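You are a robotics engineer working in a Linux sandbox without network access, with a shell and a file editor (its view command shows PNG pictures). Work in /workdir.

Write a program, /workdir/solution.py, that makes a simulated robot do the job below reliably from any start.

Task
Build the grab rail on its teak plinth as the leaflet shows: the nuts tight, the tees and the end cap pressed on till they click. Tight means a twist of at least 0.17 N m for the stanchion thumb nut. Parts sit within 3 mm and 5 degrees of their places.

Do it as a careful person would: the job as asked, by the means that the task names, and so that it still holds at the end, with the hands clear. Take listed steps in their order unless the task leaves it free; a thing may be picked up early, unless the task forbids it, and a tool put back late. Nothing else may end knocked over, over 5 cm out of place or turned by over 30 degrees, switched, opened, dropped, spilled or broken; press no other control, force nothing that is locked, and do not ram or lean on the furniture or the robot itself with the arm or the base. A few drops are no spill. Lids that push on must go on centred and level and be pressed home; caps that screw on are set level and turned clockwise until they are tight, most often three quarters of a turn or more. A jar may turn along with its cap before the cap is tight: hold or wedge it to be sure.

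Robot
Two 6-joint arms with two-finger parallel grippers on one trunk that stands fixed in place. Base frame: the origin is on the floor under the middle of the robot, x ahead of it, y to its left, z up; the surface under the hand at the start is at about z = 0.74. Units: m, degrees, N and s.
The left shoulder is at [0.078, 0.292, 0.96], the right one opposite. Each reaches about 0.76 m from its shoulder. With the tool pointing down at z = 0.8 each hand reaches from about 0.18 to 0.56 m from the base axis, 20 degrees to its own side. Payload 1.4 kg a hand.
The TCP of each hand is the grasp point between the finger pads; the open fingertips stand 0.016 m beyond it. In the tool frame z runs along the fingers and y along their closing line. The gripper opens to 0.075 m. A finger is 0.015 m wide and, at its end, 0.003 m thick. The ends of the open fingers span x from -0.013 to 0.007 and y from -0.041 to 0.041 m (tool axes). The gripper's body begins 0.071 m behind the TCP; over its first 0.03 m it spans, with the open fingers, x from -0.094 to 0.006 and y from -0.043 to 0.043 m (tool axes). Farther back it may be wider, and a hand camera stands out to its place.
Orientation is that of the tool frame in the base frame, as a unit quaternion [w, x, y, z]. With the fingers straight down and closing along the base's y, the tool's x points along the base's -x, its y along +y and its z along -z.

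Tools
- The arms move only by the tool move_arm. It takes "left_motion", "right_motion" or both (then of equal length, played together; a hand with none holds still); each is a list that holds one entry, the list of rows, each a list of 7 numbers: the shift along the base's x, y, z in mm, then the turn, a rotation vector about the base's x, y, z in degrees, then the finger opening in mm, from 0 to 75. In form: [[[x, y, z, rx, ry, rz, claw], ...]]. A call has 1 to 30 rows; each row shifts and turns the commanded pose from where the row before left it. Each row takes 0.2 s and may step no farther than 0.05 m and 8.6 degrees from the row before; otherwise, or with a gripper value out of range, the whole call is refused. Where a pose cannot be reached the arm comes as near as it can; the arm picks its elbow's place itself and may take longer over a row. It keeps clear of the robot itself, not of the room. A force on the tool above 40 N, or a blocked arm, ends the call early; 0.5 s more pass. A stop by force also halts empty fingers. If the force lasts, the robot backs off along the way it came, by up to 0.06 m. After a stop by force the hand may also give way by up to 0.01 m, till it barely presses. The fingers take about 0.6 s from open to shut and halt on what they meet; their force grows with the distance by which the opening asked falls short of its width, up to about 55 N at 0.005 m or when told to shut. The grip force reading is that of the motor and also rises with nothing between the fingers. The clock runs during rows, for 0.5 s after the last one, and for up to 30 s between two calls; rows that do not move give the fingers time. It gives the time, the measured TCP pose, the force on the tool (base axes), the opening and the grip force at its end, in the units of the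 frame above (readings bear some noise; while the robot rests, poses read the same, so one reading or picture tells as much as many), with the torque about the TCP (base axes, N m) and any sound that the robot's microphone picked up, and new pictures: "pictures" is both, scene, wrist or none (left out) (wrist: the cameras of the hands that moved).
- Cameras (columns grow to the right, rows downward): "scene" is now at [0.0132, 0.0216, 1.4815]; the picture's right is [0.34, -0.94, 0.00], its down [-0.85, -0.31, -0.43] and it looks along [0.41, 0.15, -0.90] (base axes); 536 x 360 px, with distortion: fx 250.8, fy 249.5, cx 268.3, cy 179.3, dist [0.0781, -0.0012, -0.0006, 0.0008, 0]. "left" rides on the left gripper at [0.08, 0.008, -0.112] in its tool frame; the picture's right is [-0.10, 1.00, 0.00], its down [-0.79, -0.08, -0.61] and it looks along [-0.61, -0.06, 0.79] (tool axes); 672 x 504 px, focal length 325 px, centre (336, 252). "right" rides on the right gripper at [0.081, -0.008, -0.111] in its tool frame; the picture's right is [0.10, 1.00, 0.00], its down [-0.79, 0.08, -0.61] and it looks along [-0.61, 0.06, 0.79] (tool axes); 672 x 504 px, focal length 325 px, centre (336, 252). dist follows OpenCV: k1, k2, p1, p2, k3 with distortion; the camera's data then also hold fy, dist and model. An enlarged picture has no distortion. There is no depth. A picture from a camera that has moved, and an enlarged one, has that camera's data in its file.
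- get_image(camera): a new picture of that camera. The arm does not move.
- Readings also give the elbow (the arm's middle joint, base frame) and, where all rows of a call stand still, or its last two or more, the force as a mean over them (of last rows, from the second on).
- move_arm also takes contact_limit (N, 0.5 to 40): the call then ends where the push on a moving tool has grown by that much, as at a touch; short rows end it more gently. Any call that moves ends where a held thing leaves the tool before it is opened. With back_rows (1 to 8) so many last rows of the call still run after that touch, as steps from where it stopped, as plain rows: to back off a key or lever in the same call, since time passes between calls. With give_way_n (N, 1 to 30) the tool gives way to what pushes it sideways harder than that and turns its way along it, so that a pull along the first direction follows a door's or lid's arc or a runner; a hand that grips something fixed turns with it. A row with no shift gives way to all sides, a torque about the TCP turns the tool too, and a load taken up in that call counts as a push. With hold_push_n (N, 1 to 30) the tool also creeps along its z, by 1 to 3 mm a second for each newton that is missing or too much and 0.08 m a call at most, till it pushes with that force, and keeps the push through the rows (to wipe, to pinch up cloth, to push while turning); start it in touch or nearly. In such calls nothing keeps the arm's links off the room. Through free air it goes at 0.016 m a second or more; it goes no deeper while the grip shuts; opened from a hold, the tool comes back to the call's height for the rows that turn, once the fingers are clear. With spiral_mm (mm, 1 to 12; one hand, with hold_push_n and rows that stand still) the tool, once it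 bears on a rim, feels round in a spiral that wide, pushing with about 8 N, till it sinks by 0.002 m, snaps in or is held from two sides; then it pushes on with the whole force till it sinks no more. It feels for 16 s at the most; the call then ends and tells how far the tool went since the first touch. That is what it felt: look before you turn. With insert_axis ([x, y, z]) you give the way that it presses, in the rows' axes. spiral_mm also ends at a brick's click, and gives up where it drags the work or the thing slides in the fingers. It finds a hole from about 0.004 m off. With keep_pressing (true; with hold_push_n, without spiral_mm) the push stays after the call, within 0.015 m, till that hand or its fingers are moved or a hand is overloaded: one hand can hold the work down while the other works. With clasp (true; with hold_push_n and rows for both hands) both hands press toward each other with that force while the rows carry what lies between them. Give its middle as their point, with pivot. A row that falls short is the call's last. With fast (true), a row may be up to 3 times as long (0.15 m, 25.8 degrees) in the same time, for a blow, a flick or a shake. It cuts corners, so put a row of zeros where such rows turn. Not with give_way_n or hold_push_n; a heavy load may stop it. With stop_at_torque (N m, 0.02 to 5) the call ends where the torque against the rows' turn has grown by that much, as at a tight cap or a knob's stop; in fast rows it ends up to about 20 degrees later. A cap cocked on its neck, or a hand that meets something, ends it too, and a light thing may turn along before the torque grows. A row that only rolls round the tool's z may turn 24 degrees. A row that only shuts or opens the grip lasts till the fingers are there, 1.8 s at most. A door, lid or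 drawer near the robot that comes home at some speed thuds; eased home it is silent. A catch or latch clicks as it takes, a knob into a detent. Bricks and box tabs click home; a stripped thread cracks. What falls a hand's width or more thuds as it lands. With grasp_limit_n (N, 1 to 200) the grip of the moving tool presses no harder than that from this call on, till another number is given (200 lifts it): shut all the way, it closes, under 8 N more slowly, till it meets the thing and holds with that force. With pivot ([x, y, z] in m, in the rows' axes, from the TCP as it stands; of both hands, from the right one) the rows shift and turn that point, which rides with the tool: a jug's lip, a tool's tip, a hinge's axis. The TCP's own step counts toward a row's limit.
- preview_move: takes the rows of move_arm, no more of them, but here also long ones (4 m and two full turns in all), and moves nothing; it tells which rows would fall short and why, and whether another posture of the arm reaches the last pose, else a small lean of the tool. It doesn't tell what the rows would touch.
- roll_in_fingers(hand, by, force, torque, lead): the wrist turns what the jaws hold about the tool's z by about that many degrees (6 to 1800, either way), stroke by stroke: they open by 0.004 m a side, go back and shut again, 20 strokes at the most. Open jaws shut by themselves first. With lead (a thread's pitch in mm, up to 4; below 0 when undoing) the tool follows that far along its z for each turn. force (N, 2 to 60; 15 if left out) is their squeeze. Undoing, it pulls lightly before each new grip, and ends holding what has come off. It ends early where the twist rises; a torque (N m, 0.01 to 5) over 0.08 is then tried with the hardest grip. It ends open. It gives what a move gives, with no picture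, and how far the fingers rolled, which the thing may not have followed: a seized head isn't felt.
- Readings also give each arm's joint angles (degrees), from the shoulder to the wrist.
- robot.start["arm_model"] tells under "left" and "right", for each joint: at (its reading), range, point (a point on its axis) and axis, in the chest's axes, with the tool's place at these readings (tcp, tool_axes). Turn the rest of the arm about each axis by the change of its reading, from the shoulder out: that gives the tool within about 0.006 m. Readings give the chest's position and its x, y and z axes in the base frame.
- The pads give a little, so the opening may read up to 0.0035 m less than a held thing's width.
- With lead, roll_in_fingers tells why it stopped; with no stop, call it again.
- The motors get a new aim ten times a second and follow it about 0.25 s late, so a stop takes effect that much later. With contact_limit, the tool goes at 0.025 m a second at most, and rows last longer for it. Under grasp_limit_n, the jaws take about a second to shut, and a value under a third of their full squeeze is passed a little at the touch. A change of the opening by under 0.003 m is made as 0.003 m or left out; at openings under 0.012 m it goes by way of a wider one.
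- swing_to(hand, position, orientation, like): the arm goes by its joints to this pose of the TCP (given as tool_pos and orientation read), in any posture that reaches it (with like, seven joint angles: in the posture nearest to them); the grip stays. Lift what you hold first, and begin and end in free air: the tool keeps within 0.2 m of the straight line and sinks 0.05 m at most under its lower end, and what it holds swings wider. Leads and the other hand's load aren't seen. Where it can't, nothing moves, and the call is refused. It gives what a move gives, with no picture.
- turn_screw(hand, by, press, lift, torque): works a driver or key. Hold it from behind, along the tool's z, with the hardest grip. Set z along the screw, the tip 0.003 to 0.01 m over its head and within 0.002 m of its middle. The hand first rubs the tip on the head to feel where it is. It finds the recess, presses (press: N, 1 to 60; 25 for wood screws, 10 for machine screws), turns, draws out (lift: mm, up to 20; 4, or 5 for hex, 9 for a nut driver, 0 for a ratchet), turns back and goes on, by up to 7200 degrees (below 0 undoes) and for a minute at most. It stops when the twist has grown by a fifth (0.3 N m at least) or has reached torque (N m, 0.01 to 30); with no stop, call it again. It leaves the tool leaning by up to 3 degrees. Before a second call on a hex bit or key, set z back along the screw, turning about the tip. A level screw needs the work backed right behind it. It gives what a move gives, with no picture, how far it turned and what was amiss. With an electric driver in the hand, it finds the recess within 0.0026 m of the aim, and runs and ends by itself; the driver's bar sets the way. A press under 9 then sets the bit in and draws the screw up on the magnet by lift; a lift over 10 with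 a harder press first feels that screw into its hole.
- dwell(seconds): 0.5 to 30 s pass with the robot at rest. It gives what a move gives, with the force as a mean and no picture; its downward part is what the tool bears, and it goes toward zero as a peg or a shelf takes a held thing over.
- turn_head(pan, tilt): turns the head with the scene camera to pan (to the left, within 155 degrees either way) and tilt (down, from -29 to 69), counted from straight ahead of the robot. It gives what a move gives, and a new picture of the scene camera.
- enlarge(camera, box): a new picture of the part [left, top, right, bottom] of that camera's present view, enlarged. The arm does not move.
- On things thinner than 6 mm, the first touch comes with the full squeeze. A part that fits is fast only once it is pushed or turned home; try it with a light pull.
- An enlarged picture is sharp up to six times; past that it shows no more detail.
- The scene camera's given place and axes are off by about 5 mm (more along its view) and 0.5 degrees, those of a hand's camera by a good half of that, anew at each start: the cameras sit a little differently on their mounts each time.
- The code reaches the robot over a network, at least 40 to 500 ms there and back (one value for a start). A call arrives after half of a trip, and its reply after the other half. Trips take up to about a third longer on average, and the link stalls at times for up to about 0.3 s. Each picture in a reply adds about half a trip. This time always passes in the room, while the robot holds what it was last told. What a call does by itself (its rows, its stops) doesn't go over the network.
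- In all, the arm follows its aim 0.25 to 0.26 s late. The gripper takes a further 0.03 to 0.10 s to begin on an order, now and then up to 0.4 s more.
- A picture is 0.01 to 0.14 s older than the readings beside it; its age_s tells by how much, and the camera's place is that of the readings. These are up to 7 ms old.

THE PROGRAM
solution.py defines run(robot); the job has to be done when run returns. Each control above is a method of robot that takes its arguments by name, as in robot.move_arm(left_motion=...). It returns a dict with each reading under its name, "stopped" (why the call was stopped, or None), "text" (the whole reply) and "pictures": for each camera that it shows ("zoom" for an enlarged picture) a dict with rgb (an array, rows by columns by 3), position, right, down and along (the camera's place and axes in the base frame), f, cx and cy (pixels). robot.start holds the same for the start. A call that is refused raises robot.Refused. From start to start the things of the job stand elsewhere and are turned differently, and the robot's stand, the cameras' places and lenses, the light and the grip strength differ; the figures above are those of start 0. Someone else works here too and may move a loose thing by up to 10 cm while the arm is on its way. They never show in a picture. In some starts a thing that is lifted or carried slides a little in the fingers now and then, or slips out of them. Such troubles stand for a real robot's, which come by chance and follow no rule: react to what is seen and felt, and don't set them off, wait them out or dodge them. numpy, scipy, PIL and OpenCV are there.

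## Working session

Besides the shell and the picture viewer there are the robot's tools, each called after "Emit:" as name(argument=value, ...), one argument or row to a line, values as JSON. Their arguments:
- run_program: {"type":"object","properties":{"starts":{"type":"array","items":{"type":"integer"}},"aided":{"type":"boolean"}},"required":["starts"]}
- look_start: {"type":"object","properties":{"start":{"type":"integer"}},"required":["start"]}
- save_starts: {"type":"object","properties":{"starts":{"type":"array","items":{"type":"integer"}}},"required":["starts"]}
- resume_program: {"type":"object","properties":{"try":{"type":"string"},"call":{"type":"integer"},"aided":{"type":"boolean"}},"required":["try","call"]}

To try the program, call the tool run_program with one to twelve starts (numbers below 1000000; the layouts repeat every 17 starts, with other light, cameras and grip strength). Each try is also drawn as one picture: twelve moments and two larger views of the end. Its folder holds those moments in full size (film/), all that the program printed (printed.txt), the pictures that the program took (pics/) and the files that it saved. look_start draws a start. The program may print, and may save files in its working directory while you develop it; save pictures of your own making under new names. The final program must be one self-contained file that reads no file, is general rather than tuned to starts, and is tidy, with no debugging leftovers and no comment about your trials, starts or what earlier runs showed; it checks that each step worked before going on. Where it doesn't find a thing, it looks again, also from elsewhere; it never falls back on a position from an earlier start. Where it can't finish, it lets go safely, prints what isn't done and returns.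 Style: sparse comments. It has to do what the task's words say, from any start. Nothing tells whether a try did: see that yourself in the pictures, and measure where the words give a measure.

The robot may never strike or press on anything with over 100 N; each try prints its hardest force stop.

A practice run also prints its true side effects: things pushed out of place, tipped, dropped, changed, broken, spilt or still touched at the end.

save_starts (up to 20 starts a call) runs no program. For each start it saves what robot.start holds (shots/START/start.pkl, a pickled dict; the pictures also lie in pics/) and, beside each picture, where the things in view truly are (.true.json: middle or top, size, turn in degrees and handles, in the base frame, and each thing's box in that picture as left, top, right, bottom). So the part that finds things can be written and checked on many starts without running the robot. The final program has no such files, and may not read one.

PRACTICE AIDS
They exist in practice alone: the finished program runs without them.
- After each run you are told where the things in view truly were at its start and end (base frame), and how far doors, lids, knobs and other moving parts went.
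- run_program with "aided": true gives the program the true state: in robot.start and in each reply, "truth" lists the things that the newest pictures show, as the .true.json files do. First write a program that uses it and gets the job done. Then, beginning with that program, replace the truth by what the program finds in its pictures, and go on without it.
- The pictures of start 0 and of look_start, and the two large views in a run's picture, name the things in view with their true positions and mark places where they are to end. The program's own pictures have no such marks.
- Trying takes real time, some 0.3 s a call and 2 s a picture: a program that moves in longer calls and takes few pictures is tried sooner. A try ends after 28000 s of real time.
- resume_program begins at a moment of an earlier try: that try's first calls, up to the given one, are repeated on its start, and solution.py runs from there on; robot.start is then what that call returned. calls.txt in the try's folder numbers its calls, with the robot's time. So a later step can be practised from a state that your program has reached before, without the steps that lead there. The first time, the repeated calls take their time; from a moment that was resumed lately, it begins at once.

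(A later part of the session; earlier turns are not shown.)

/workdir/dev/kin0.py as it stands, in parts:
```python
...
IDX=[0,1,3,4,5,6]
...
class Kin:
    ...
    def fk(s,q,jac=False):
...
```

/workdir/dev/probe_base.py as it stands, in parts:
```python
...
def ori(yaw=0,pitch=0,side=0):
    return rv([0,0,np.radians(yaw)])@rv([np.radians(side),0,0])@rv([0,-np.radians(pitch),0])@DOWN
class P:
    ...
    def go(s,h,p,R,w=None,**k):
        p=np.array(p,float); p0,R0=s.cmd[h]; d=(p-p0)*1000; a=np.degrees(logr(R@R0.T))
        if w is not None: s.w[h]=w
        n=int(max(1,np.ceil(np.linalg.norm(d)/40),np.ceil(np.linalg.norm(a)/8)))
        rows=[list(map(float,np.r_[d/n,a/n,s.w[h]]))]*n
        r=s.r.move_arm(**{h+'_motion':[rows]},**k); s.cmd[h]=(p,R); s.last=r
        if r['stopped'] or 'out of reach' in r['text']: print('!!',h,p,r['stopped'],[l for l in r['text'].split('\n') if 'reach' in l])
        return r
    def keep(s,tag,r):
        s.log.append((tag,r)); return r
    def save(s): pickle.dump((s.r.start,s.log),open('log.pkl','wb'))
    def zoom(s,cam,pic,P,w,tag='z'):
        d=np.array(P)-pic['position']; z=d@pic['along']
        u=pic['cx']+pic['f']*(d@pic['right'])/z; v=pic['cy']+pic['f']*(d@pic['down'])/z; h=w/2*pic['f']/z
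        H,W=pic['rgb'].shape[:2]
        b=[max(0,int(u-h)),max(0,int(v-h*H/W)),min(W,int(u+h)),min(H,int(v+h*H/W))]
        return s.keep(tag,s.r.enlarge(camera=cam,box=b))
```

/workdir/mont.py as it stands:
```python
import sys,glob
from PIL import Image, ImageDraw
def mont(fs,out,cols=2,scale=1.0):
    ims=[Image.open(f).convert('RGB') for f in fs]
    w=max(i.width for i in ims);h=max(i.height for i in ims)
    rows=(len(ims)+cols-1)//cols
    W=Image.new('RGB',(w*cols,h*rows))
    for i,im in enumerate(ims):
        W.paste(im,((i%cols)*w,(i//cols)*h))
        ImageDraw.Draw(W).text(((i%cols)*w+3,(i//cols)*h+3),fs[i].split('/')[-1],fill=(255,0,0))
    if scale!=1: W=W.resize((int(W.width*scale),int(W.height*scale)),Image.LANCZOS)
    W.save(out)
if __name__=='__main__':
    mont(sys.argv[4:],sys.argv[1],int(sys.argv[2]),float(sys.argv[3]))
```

Emit:
run_program(
  starts=[1,8],
  aided=true,
)

```text
start 1: the program ran to its end; ended at 95 s after 72 calls; force stops 0; side effects: none; picture: runs/007_start1/film.png
truly, at the start (base frame, m): teak plinth middle [0.355, 0.025, 0.763], turned -90.0 degrees; stanchion pad middle [0.345, 0.222, 0.744], turned -91.0 degrees; rail stanchion middle [0.341, 0.292, 0.773], turned -84.0 degrees; stanchion pad middle [0.324, -0.204, 0.744], turned -103.0 degrees; rail stanchion middle [0.338, -0.282, 0.773], turned -93.0 degrees; leather grip middle [0.532, 0.015, 0.769], turned 176.0 degrees; grab rail tube middle [0.475, 0.027, 0.764], turned 176.0 degrees; tee fitting middle [0.57, 0.338, 0.755], turned 41.0 degrees; tee fitting middle [0.445, -0.162, 0.755], turned -105.0 degrees; stanchion thumb nut middle [0.445, 0.344, 0.747], turned -58.0 degrees; stanchion thumb nut middle [0.653, 0.214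, 0.747], turned -174.0 degrees; stanchion thumb nut middle [0.565, -0.311, 0.747], turned 158.0 degrees; stanchion thumb nut middle [0.548, -0.124, 0.747], turned -65.0 degrees; rail end cap middle [0.442, -0.264, 0.753], turned 65.0 degrees; tube rest middle [0.504, 0.017, 0.755], turned -94.0 degrees; teal vinyl pleat middle [0.29, -0.418, 0.756], turned 0.0 degrees
truly, at the end (base frame, m): teak plinth middle [0.355, 0.025, 0.763], turned -90.0 degrees; stanchion pad middle [0.345, 0.222, 0.744], turned -91.0 degrees; rail stanchion middle [0.341, 0.292, 0.773], turned -84.0 degrees; stanchion pad middle [0.324, -0.204, 0.744], turned -103.0 degrees; rail stanchion middle [0.338, -0.282, 0.773], turned -93.0 degrees; leather grip middle [0.532, 0.015, 0.769], turned 176.0 degrees; grab rail tube middle [0.475, 0.027, 0.764], turned 176.0 degrees; tee fitting middle [0.57, 0.338, 0.755], turned 41.0 degrees; tee fitting middle [0.445, -0.162, 0.755], turned -105.0 degrees; stanchion thumb nut middle [0.445, 0.344, 0.747], turned -58.0 degrees; stanchion thumb nut middle [0.653, 0.214, 0.747], turned -174.0 degrees; stanchion thumb nut middle [0.565, -0.311, 0.747], turned 158.0 degrees; stanchion thumb nut middle [0.548, -0.124, 0.747], turned -65.0 degrees; rail end cap middle [0.442, -0.264, 0.753], turned 65.0 degrees; teal vinyl pleat middle [0.29, -0.418, 0.756], turned 0.0 degrees; blue vinyl bolster middle [0.375, -0.418, 0.759], turned 0.0 degrees
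!! left [0.2  0.45 0.98] stopped in row 8 (left hand): the arm was blocked (forearm on something outside); the commanded pose is now the measured one []
!! left [0.355 0.025 0.96 ] None ['left hand out of reach, approached as far as the arm can: row 10 (row 10: joint 4 at its end (1 is at the shoulder); short by 0.011 m and 1.0 degrees)']
!! left [0.355 0.075 0.92 ] None ['left hand out of reach, approached as far as the arm can: row 6 (row 6: joint 4 at its end (1 is at the shoulder); short by 0.009 m and 6.0 degrees)']
!! left [0.405 0.025 0.95 ] None ['left hand out of reach, approached as far as the arm can: row 5 (row 5: joint 4 at its end (1 is at the shoulder); short by 0.01 m and 6.0 degrees)']
!! left [0.2  0.45 0.98] stopped in row 7 (left hand): the arm was blocked (forearm on something outside); the commanded pose is now the measured one []
!! right [0.355 0.025 0.96 ] None ['right hand out of reach, approached as far as the arm can: row 13 (row 13: joint 4 at its end (1 is at the shoulder); short by 0.02 m and 1.0 degrees)']
!! right [ 0.355 -0.025  0.92 ] None ['right hand out of reach, approached as far as the arm can: row 6 (row 6: joint 4 at its end (1 is at the shoulder); short by 0.012 m and 8.0 degrees)']
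!! right [0.405 0.025 0.95 ] None ['right hand out of reach, approached as far as the arm can: row 5 (row 5: joint 4 at its end (1 is at the shoulder); short by 0.008 m and 4.0 degrees)']
72.25358581542969 taken dict_keys(['stopped', 'text', 'taken', 'truth', 'pictures'])

start 8: the program ran to its end; ended at 80 s after 72 calls; force stops 0; side effects: none; picture: runs/007_start8/film.png
truly, at the start (base frame, m): teak plinth middle [0.319, 0.079, 0.763], turned -90.0 degrees; stanchion pad middle [0.328, 0.295, 0.744], turned -71.0 degrees; rail stanchion middle [0.446, 0.351, 0.773], turned -7.0 degrees; stanchion pad middle [0.274, -0.116, 0.744], turned -94.0 degrees; rail stanchion middle [0.277, -0.188, 0.773], turned -96.0 degrees; leather grip middle [0.491, 0.075, 0.769], turned -180.0 degrees; grab rail tube middle [0.433, 0.083, 0.764], turned -180.0 degrees; tee fitting middle [0.365, 0.404, 0.755], turned 2.0 degrees; tee fitting middle [0.382, -0.117, 0.755], turned -25.0 degrees; stanchion thumb nut middle [0.509, 0.221, 0.747], turned 136.0 degrees; stanchion thumb nut middle [0.531, 0.299, 0.747], turned -172.0 degrees; stanchion thumb nut middle [0.468, -0.172, 0.747], turned -165.0 degrees; stanchion thumb nut middle [0.456, -0.225, 0.747], turned -169.0 degrees; rail end cap middle [0.404, -0.222, 0.753], turned -78.0 degrees; tube rest middle [0.462, 0.075, 0.755], turned -90.0 degrees; blue vinyl bolster middle [0.325, -0.368, 0.759], turned 0.0 degrees
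truly, at the end (base frame, m): teak plinth middle [0.319, 0.079, 0.763], turned -90.0 degrees; stanchion pad middle [0.328, 0.295, 0.744], turned -71.0 degrees; rail stanchion middle [0.446, 0.351, 0.773], turned -7.0 degrees; stanchion pad middle [0.274, -0.116, 0.744], turned -94.0 degrees; rail stanchion middle [0.277, -0.188, 0.773], turned -96.0 degrees; leather grip middle [0.491, 0.075, 0.769], turned -180.0 degrees; grab rail tube middle [0.433, 0.083, 0.764], turned -180.0 degrees; tee fitting middle [0.365, 0.404, 0.755], turned 2.0 degrees; tee fitting middle [0.382, -0.117, 0.755], turned -25.0 degrees; stanchion thumb nut middle [0.509, 0.221, 0.747], turned 136.0 degrees; stanchion thumb nut middle [0.531, 0.299, 0.747], turned -172.0 degrees; stanchion thumb nut middle [0.468, -0.172, 0.747], turned -165.0 degrees; stanchion thumb nut middle [0.456, -0.225, 0.747], turned -169.0 degrees; rail end cap middle [0.404, -0.222, 0.753], turned -78.0 degrees; teal vinyl pleat middle [0.24, -0.368, 0.756], turned 0.0 degrees; blue vinyl bolster middle [0.325, -0.368, 0.759], turned 0.0 degrees
!! left [0.2  0.45 0.98] stopped in row 9 (left hand): the arm was blocked (forearm on something outside); the commanded pose is now the measured one []
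!! left [0.319 0.129 0.92 ] None ['left hand out of reach, approached as far as the arm can: row 6 (row 6: joint 4 at its end (1 is at the shoulder); short by 0.005 m and 3.0 degrees)']
!! left [0.369 0.079 0.95 ] None ['left hand out of reach, approached as far as the arm can: row 5 (row 5: joint 4 at its end (1 is at the shoulder); short by 0.01 m and 7.0 degrees)']
!! right [0.319 0.079 0.96 ] None ['right hand out of reach, approached as far as the arm can: row 14 (row 14: joint 4 at its end (1 is at the shoulder); short by 0.042 m and 2.0 degrees)']
!! right [0.319 0.029 0.92 ] None ['right hand out of reach, approached as far as the arm can: row 5 (row 5: joint 4 at its end (1 is at the shoulder); short by 0.004 m and 2.0 degrees)']
!! right [0.369 0.079 0.95 ] None ['right hand out of reach, approached as far as the arm can: row 5 (row 5: joint 4 at its end (1 is at the shoulder); short by 0.003 m and 2.0 degrees)']
62.52025890350342 taken dict_keys(['stopped', 'text', 'taken', 'truth', 'pictures'])
```

```bash
cd /workdir; ls -d runs/*
```

```text
runs/002_start1
runs/003_start1
runs/004_start1
runs/005_start1
runs/006_start1
runs/007_start1
runs/007_start8
```

View /workdir/runs/007_start1/film.png

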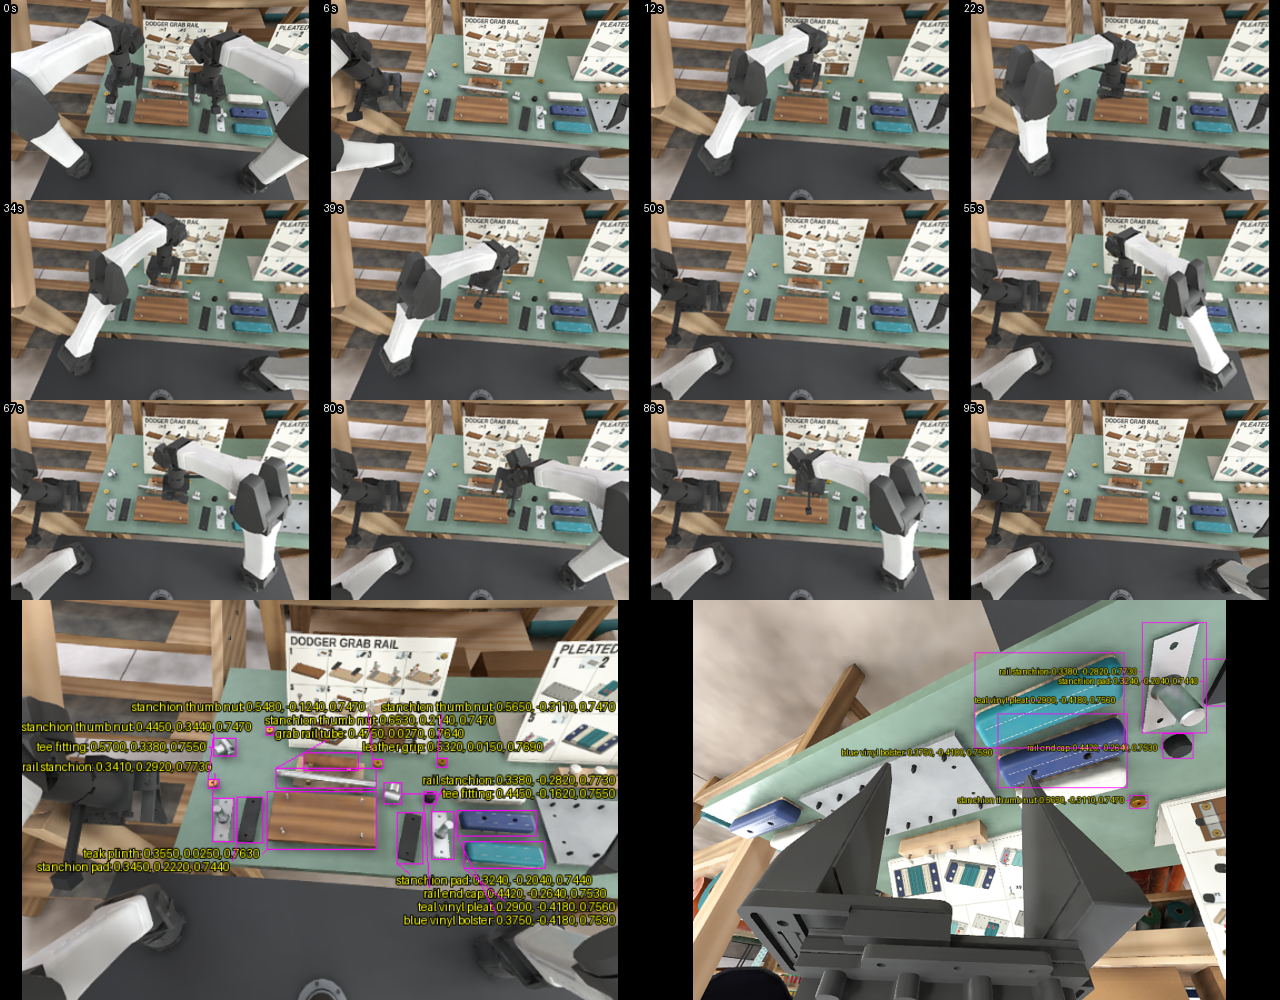

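```bash
cd /workdir; cat > solution.py <<'EOF'
exec(open('/workdir/dev/probe_base.py').read())
def run(robot):
    s=P(robot); t=time.time()
    s.go('right',[0.3,-0.3,0.96],ori(0))
    s.go('left',[0.3,0.15,0.93],ori(-20))
    for pan,tilt in[(30,15),(60,15),(90,15),(120,15),(50,45),(90,45),(-50,30),(-100,30),(0,10)]:
        r=s.keep('scene',robot.turn_head(pan=pan,tilt=tilt))
    s.save()
EOF
```

```text
(no output)
```

Emit:
run_program(
  starts=[1],
)

```text
start 1: the program ran to its end; ended at 24 s after 11 calls; force stops 0; side effects: none; picture: runs/008_start1/film.png
truly, at the start (base frame, m): teak plinth middle [0.355, 0.025, 0.763], turned -90.0 degrees; stanchion pad middle [0.345, 0.222, 0.744], turned -91.0 degrees; rail stanchion middle [0.341, 0.292, 0.773], turned -84.0 degrees; stanchion pad middle [0.324, -0.204, 0.744], turned -103.0 degrees; rail stanchion middle [0.338, -0.282, 0.773], turned -93.0 degrees; leather grip middle [0.532, 0.015, 0.769], turned 176.0 degrees; grab rail tube middle [0.475, 0.027, 0.764], turned 176.0 degrees; tee fitting middle [0.57, 0.338, 0.755], turned 41.0 degrees; tee fitting middle [0.445, -0.162, 0.755], turned -105.0 degrees; stanchion thumb nut middle [0.445, 0.344, 0.747], turned -58.0 degrees; stanchion thumb nut middle [0.653, 0.214, 0.747], turned -174.0 degrees; stanchion thumb nut middle [0.565, -0.311, 0.747], turned 158.0 degrees; stanchion thumb nut middle [0.548, -0.124, 0.747], turned -65.0 degrees; rail end cap middle [0.442, -0.264, 0.753], turned 65.0 degrees; tube rest middle [0.504, 0.017, 0.755], turned -94.0 degrees; teal vinyl pleat middle [0.29, -0.418, 0.756], turned 0.0 degrees
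truly, at the end (base frame, m): teak plinth middle [0.355, 0.025, 0.763], turned -90.0 degrees; stanchion pad middle [0.345, 0.222, 0.744], turned -91.0 degrees; rail stanchion middle [0.341, 0.292, 0.773], turned -84.0 degrees; stanchion pad middle [0.324, -0.204, 0.744], turned -103.0 degrees; rail stanchion middle [0.338, -0.282, 0.773], turned -93.0 degrees; leather grip middle [0.532, 0.015, 0.769], turned 176.0 degrees; grab rail tube middle [0.475, 0.027, 0.764], turned 176.0 degrees; tee fitting middle [0.445, -0.162, 0.755], turned -105.0 degrees; stanchion thumb nut middle [0.445, 0.344, 0.747], turned -58.0 degrees; stanchion thumb nut middle [0.653, 0.214, 0.747], turned -174.0 degrees; stanchion thumb nut middle [0.565, -0.311, 0.747], turned 158.0 degrees; stanchion thumb nut middle [0.548, -0.124, 0.747], turned -65.0 degrees; rail end cap middle [0.442, -0.264, 0.753], turned 65.0 degrees; teal vinyl pleat middle [0.29, -0.418, 0.756], turned 0.0 degrees; blue vinyl bolster middle [0.375, -0.418, 0.759], turned 0.0 degrees; white vinyl pleat middle [0.46, -0.418, 0.756], turned 0.0 degrees
```

```bash
cd /workdir; d=$(ls -d runs/* | tail -1); python3 mont.py pics/m.png 3 1 $(ls $d/pics/*scene.png | tail -9)
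```

```text
(no output)
```

View /workdir/pics/m.png

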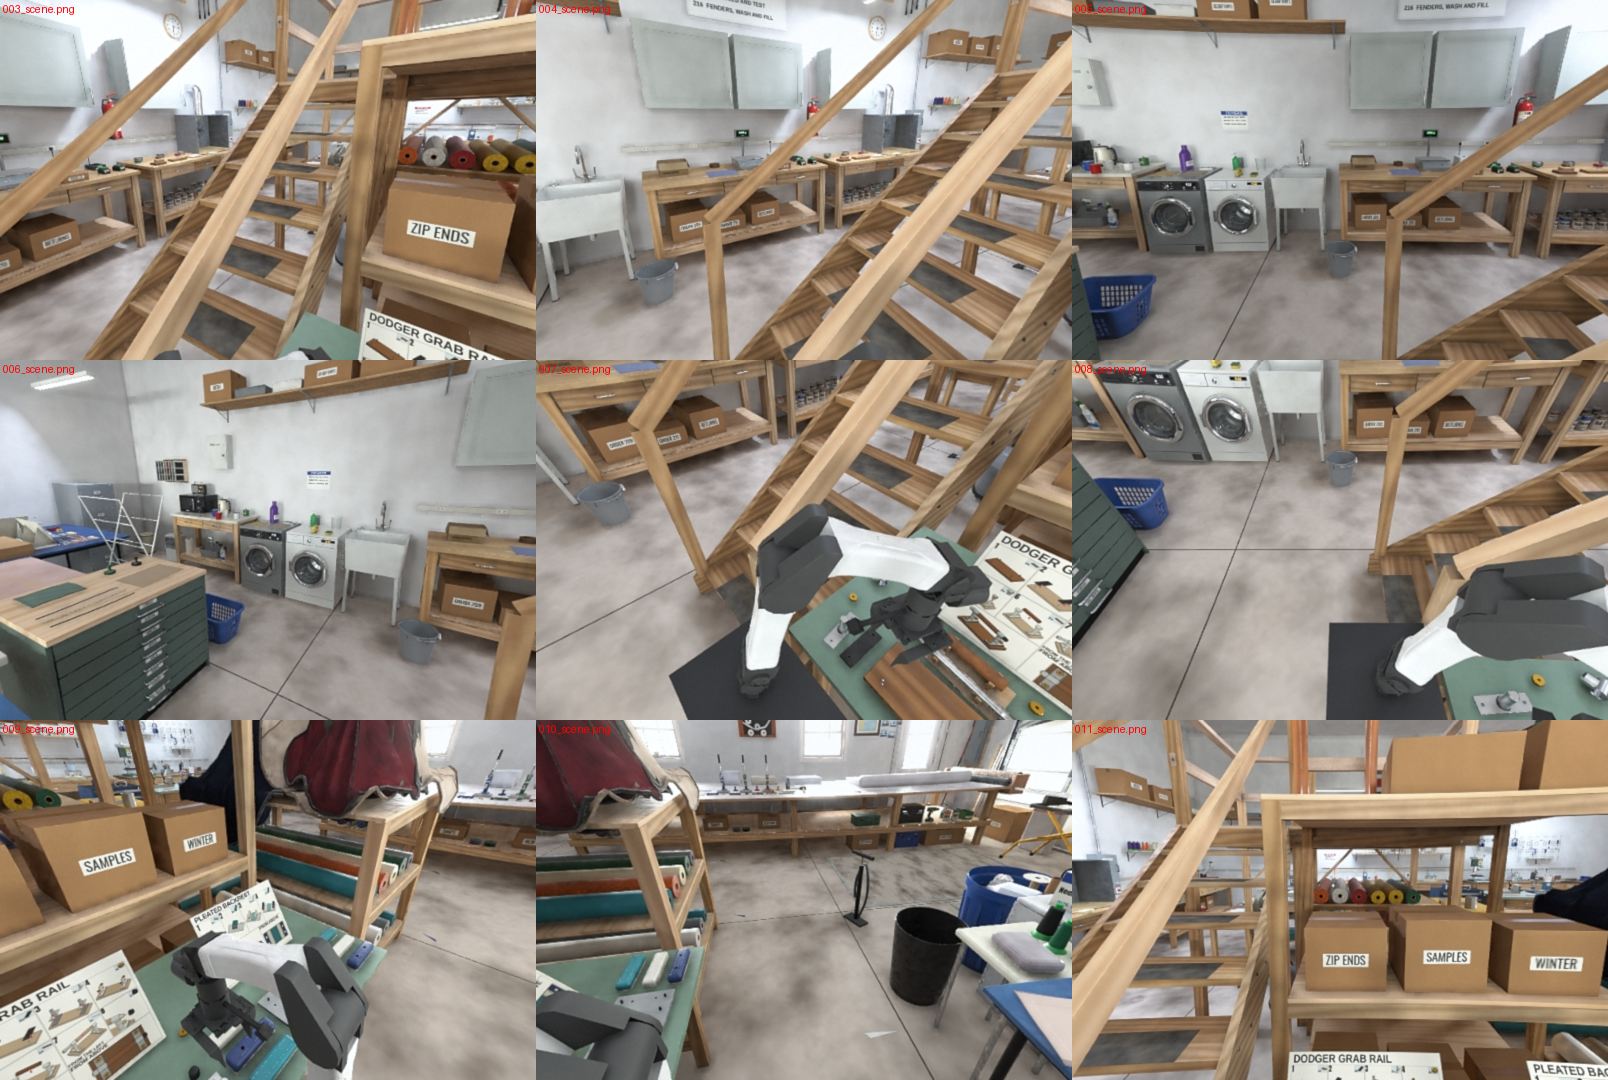

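```bash
cd /workdir; cat > dev/util.py <<'EOF'
import json,cv2,numpy as np
from PIL import Image
def load(base):
    j=json.load(open(base+'.json')); p={k:(np.array(v) if isinstance(v,list) else v) for k,v in j.items()}
    p['rgb']=np.array(Image.open(base+'.png').convert('RGB')); return p
def ray(p,u,v):
    if 'dist' in p:
        K=np.array([[p['f'],0,p['cx']],[0,p['fy'],p['cy']],[0,0,1]])
        x,y=cv2.undistortPoints(np.array([[[u,v]]],float),K,np.array(p['dist'],float))[0,0]
    else: x,y=(u-p['cx'])/p['f'],(v-p['cy'])/p['f']
    return p['right']*x+p['down']*y+p['along']
def onplane(p,u,v,val,ax=2):
    d=ray(p,u,v); return p['position']+d*(val-p['position'][ax])/d[ax]
def grid(img,out,s=2,step=50,box=None):
    x0,y0=0,0
    if box: x0,y0=box[:2]; img=img[box[1]:box[3],box[0]:box[2]]
    im=cv2.resize(img,None,fx=s,fy=s,interpolation=cv2.INTER_CUBIC)
    for x in range(-(-x0//step)*step,x0+img.shape[1],step):
        X=int((x-x0+.5)*s); cv2.line(im,(X,0),(X,12),(255,0,0),1); cv2.putText(im,str(x),(X+2,22),0,.4,(255,0,0))
        for y in range(-(-y0//step)*step,y0+img.shape[0],step): cv2.circle(im,(X,int((y-y0+.5)*s)),1,(255,0,0),-1)
    for y in range(-(-y0//step)*step,y0+img.shape[0],step):
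        Y=int((y-y0+.5)*s); cv2.putText(im,str(y),(2,Y),0,.4,(255,0,0))
    if out: Image.fromarray(im).save(out)
    return im
EOF
python3 - <<'EOF'
import sys; sys.path.insert(0,'dev')
from util import *
ims=[grid(load(b)['rgb'],None,1.5) for b in ['runs/003_start1/pics/002_scene','runs/008_start1/pics/008_scene','shots/11/pics/000_scene','shots/15/pics/000_scene']]
Image.fromarray(np.vstack([np.hstack(ims[:2]),np.hstack(ims[2:])])).save('pics/m.png')
EOF
```

```text
(no output)
```

View /workdir/pics/m.png

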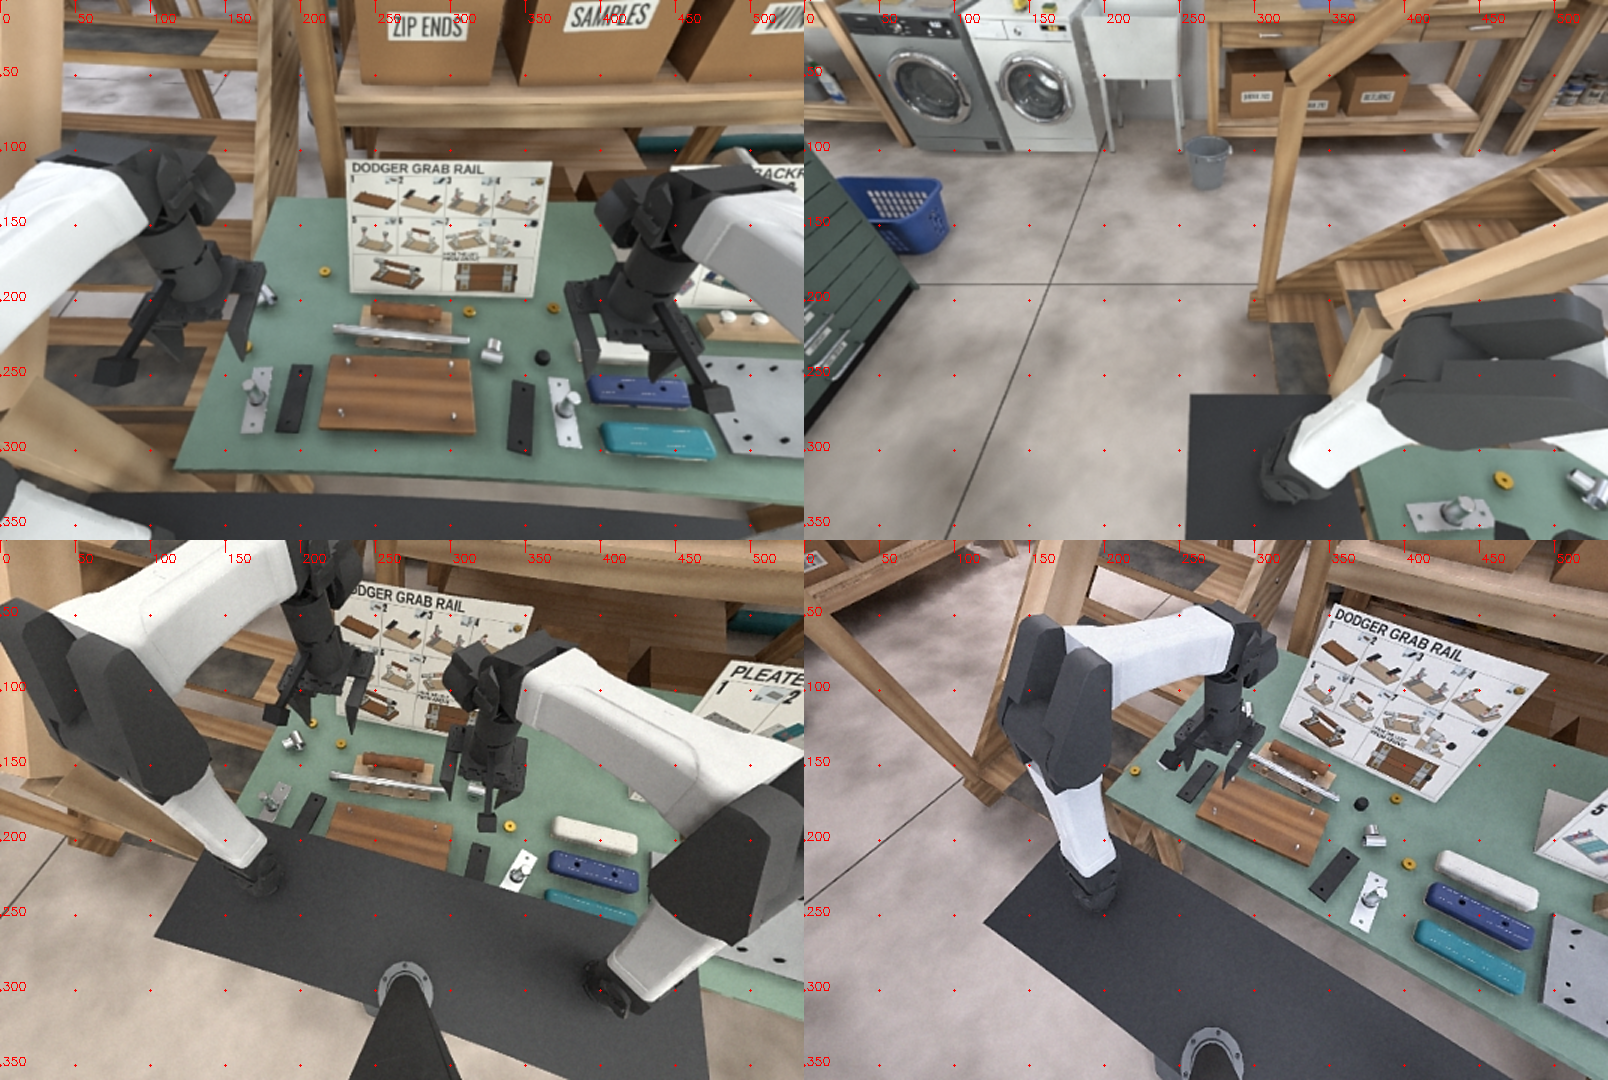

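```bash
cd /workdir; python3 - <<'EOF'
import sys,pickle; sys.path.insert(0,'dev')
from util import *
from kin0 import *
np.set_printoptions(precision=3,suppress=True,linewidth=200)
a=load('runs/003_start1/pics/002_scene');b=load('runs/008_start1/pics/008_scene');c=load('shots/11/pics/000_scene');d=load('shots/15/pics/000_scene')
for z in (0.74,0.8,0.85,0.893):
  print('plate',z,onplane(c,103,264,z),onplane(c,137,205,z),onplane(c,300,219,z),onplane(c,420,251,z),onplane(c,270,297,z),onplane(d,120,255,z),onplane(b,257,263,z),onplane(a,300,329,z))
print('table1',onplane(a,116,311,.74),onplane(a,184,132,.74),onplane(a,400,320,.74))
print('table15',onplane(d,202,168,.74),onplane(d,450,291,.74))
print('leaflet1',onplane(a,233,195,.74),onplane(a,356,198,.74))
# handrail lower end
for y in (0.42,0.45,0.48,0.51,0.54):
    print(y,onplane(b,382,195,y,1),onplane(b,535,135,y,1),onplane(a,32,250,y,1),onplane(a,44,0,y,1),'11:',onplane(c,20,158,y+.1,1)+[.15,-.1,0], onplane(c,85,0,y+.1,1)+[.15,-.1,0])
for s in (1,8):
    st,log=pickle.load(open(f'runs/007_start{s}/log.pkl','rb'))
    K=Kin(st['arm_model']['left']); r=log[0][1]
    print(r['left_tool_pos'],r['left_joint angles'],K.fk(np.radians(np.array(r['left_joint angles'])[IDX]),True)[3])
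EOF
```

```text
plate 0.74 [-0.089  0.505  0.74 ] [0.101 0.507 0.74 ] [ 0.206 -0.038  0.74 ] [ 0.215 -0.412  0.74 ] [-0.042 -0.004  0.74 ] [-0.083  0.497  0.74 ] [-0.081  0.487  0.74 ] [ 0.188 -0.07   0.74 ]
plate 0.8 [-0.081  0.465  0.8  ] [0.094 0.467 0.8  ] [ 0.19  -0.034  0.8  ] [ 0.198 -0.377  0.8  ] [-0.038 -0.002  0.8  ] [-0.075  0.46   0.8  ] [-0.078  0.456  0.8  ] [ 0.176 -0.064  0.8  ]
plate 0.85 [-0.074  0.432  0.85 ] [0.088 0.434 0.85 ] [ 0.177 -0.03   0.85 ] [ 0.185 -0.348  0.85 ] [-0.034 -0.001  0.85 ] [-0.069  0.429  0.85 ] [-0.076  0.429  0.85 ] [ 0.166 -0.06   0.85 ]
plate 0.893 [-0.068  0.404  0.893] [0.083 0.405 0.893] [ 0.166 -0.027  0.893] [ 0.173 -0.323  0.893] [-0.031  0.     0.893] [-0.063  0.402  0.893] [-0.074  0.407  0.893] [ 0.157 -0.055  0.893]
table1 [0.218 0.396 0.74 ] [0.923 0.393 0.74 ] [ 0.221 -0.319  0.74 ]
table15 [0.284 0.49  0.74 ] [ 0.329 -0.354  0.74 ]
leaflet1 [0.593 0.145 0.74 ] [ 0.595 -0.281  0.74 ]
0.42 [0.164 0.42  1.129] [0.335 0.42  1.261] [0.242 0.42  1.042] [0.594 0.42  1.311] 11: [0.236 0.42  1.087] [0.564 0.42  1.178]
0.45 [0.183 0.45  1.096] [0.369 0.45  1.239] [0.257 0.45  1.009] [0.634 0.45  1.298] 11: [0.241 0.45  1.064] [0.588 0.45  1.16 ]
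0.48 [0.201 0.48  1.062] [0.403 0.48  1.217] [0.272 0.48  0.977] [0.675 0.48  1.284] 11: [0.245 0.48  1.04 ] [0.611 0.48  1.142]
0.51 [0.22  0.51  1.028] [0.437 0.51  1.195] [0.286 0.51  0.944] [0.715 0.51  1.271] 11: [0.249 0.51  1.017] [0.635 0.51  1.124]
0.54 [0.239 0.54  0.995] [0.471 0.54  1.173] [0.301 0.54  0.911] [0.755 0.54  1.257] 11: [0.254 0.54  0.994] [0.659 0.54  1.106]
[0.234, 0.3559, 0.9848] [-17.4, -10.0, 0.0, 112.6, 77.3, 89.6, -3.1] [[0.06  0.3   0.919]
 [0.079 0.306 0.96 ]
 [0.035 0.292 1.22 ]
 [0.276 0.368 1.225]
 [0.314 0.38  1.151]
 [0.276 0.368 1.116]]
[0.2143, 0.3864, 0.9803] [-26.9, -9.6, 0.0, 113.6, 77.8, 90.4, -8.1] [[0.06  0.3   0.919]
 [0.078 0.309 0.96 ]
 [0.039 0.289 1.22 ]
 [0.263 0.403 1.219]
 [0.297 0.42  1.144]
 [0.26  0.402 1.11 ]]
```

```bash
cd /workdir
ls runs/007_start1/pics | grep png | tr '\n' ' '; python3 mont.py pics/m.png 3 0.8 $(ls runs/007_start1/pics/*left.png | sed -n '3p;4p;7p;8p;10p;12p')
```

```text
000_left.png 000_right.png 000_scene.png 004_scene.png 005_zoom.png 007_left.png 010_left.png 012_left.png 015_left.png 017_left.png 020_left.png 022_left.png 024_left.png 027_left.png 030_left.png 032_left.png 034_left.png 037_left.png 039_left.png 041_left.png 044_left.png 049_right.png 052_right.png 054_right.png 057_right.png 059_right.png 062_right.png 064_right.png 066_right.png 069_right.png 071_right.png 073_right.png 076_right.png 078_right.png 081_right.png 083_right.png 085_right.png 
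```

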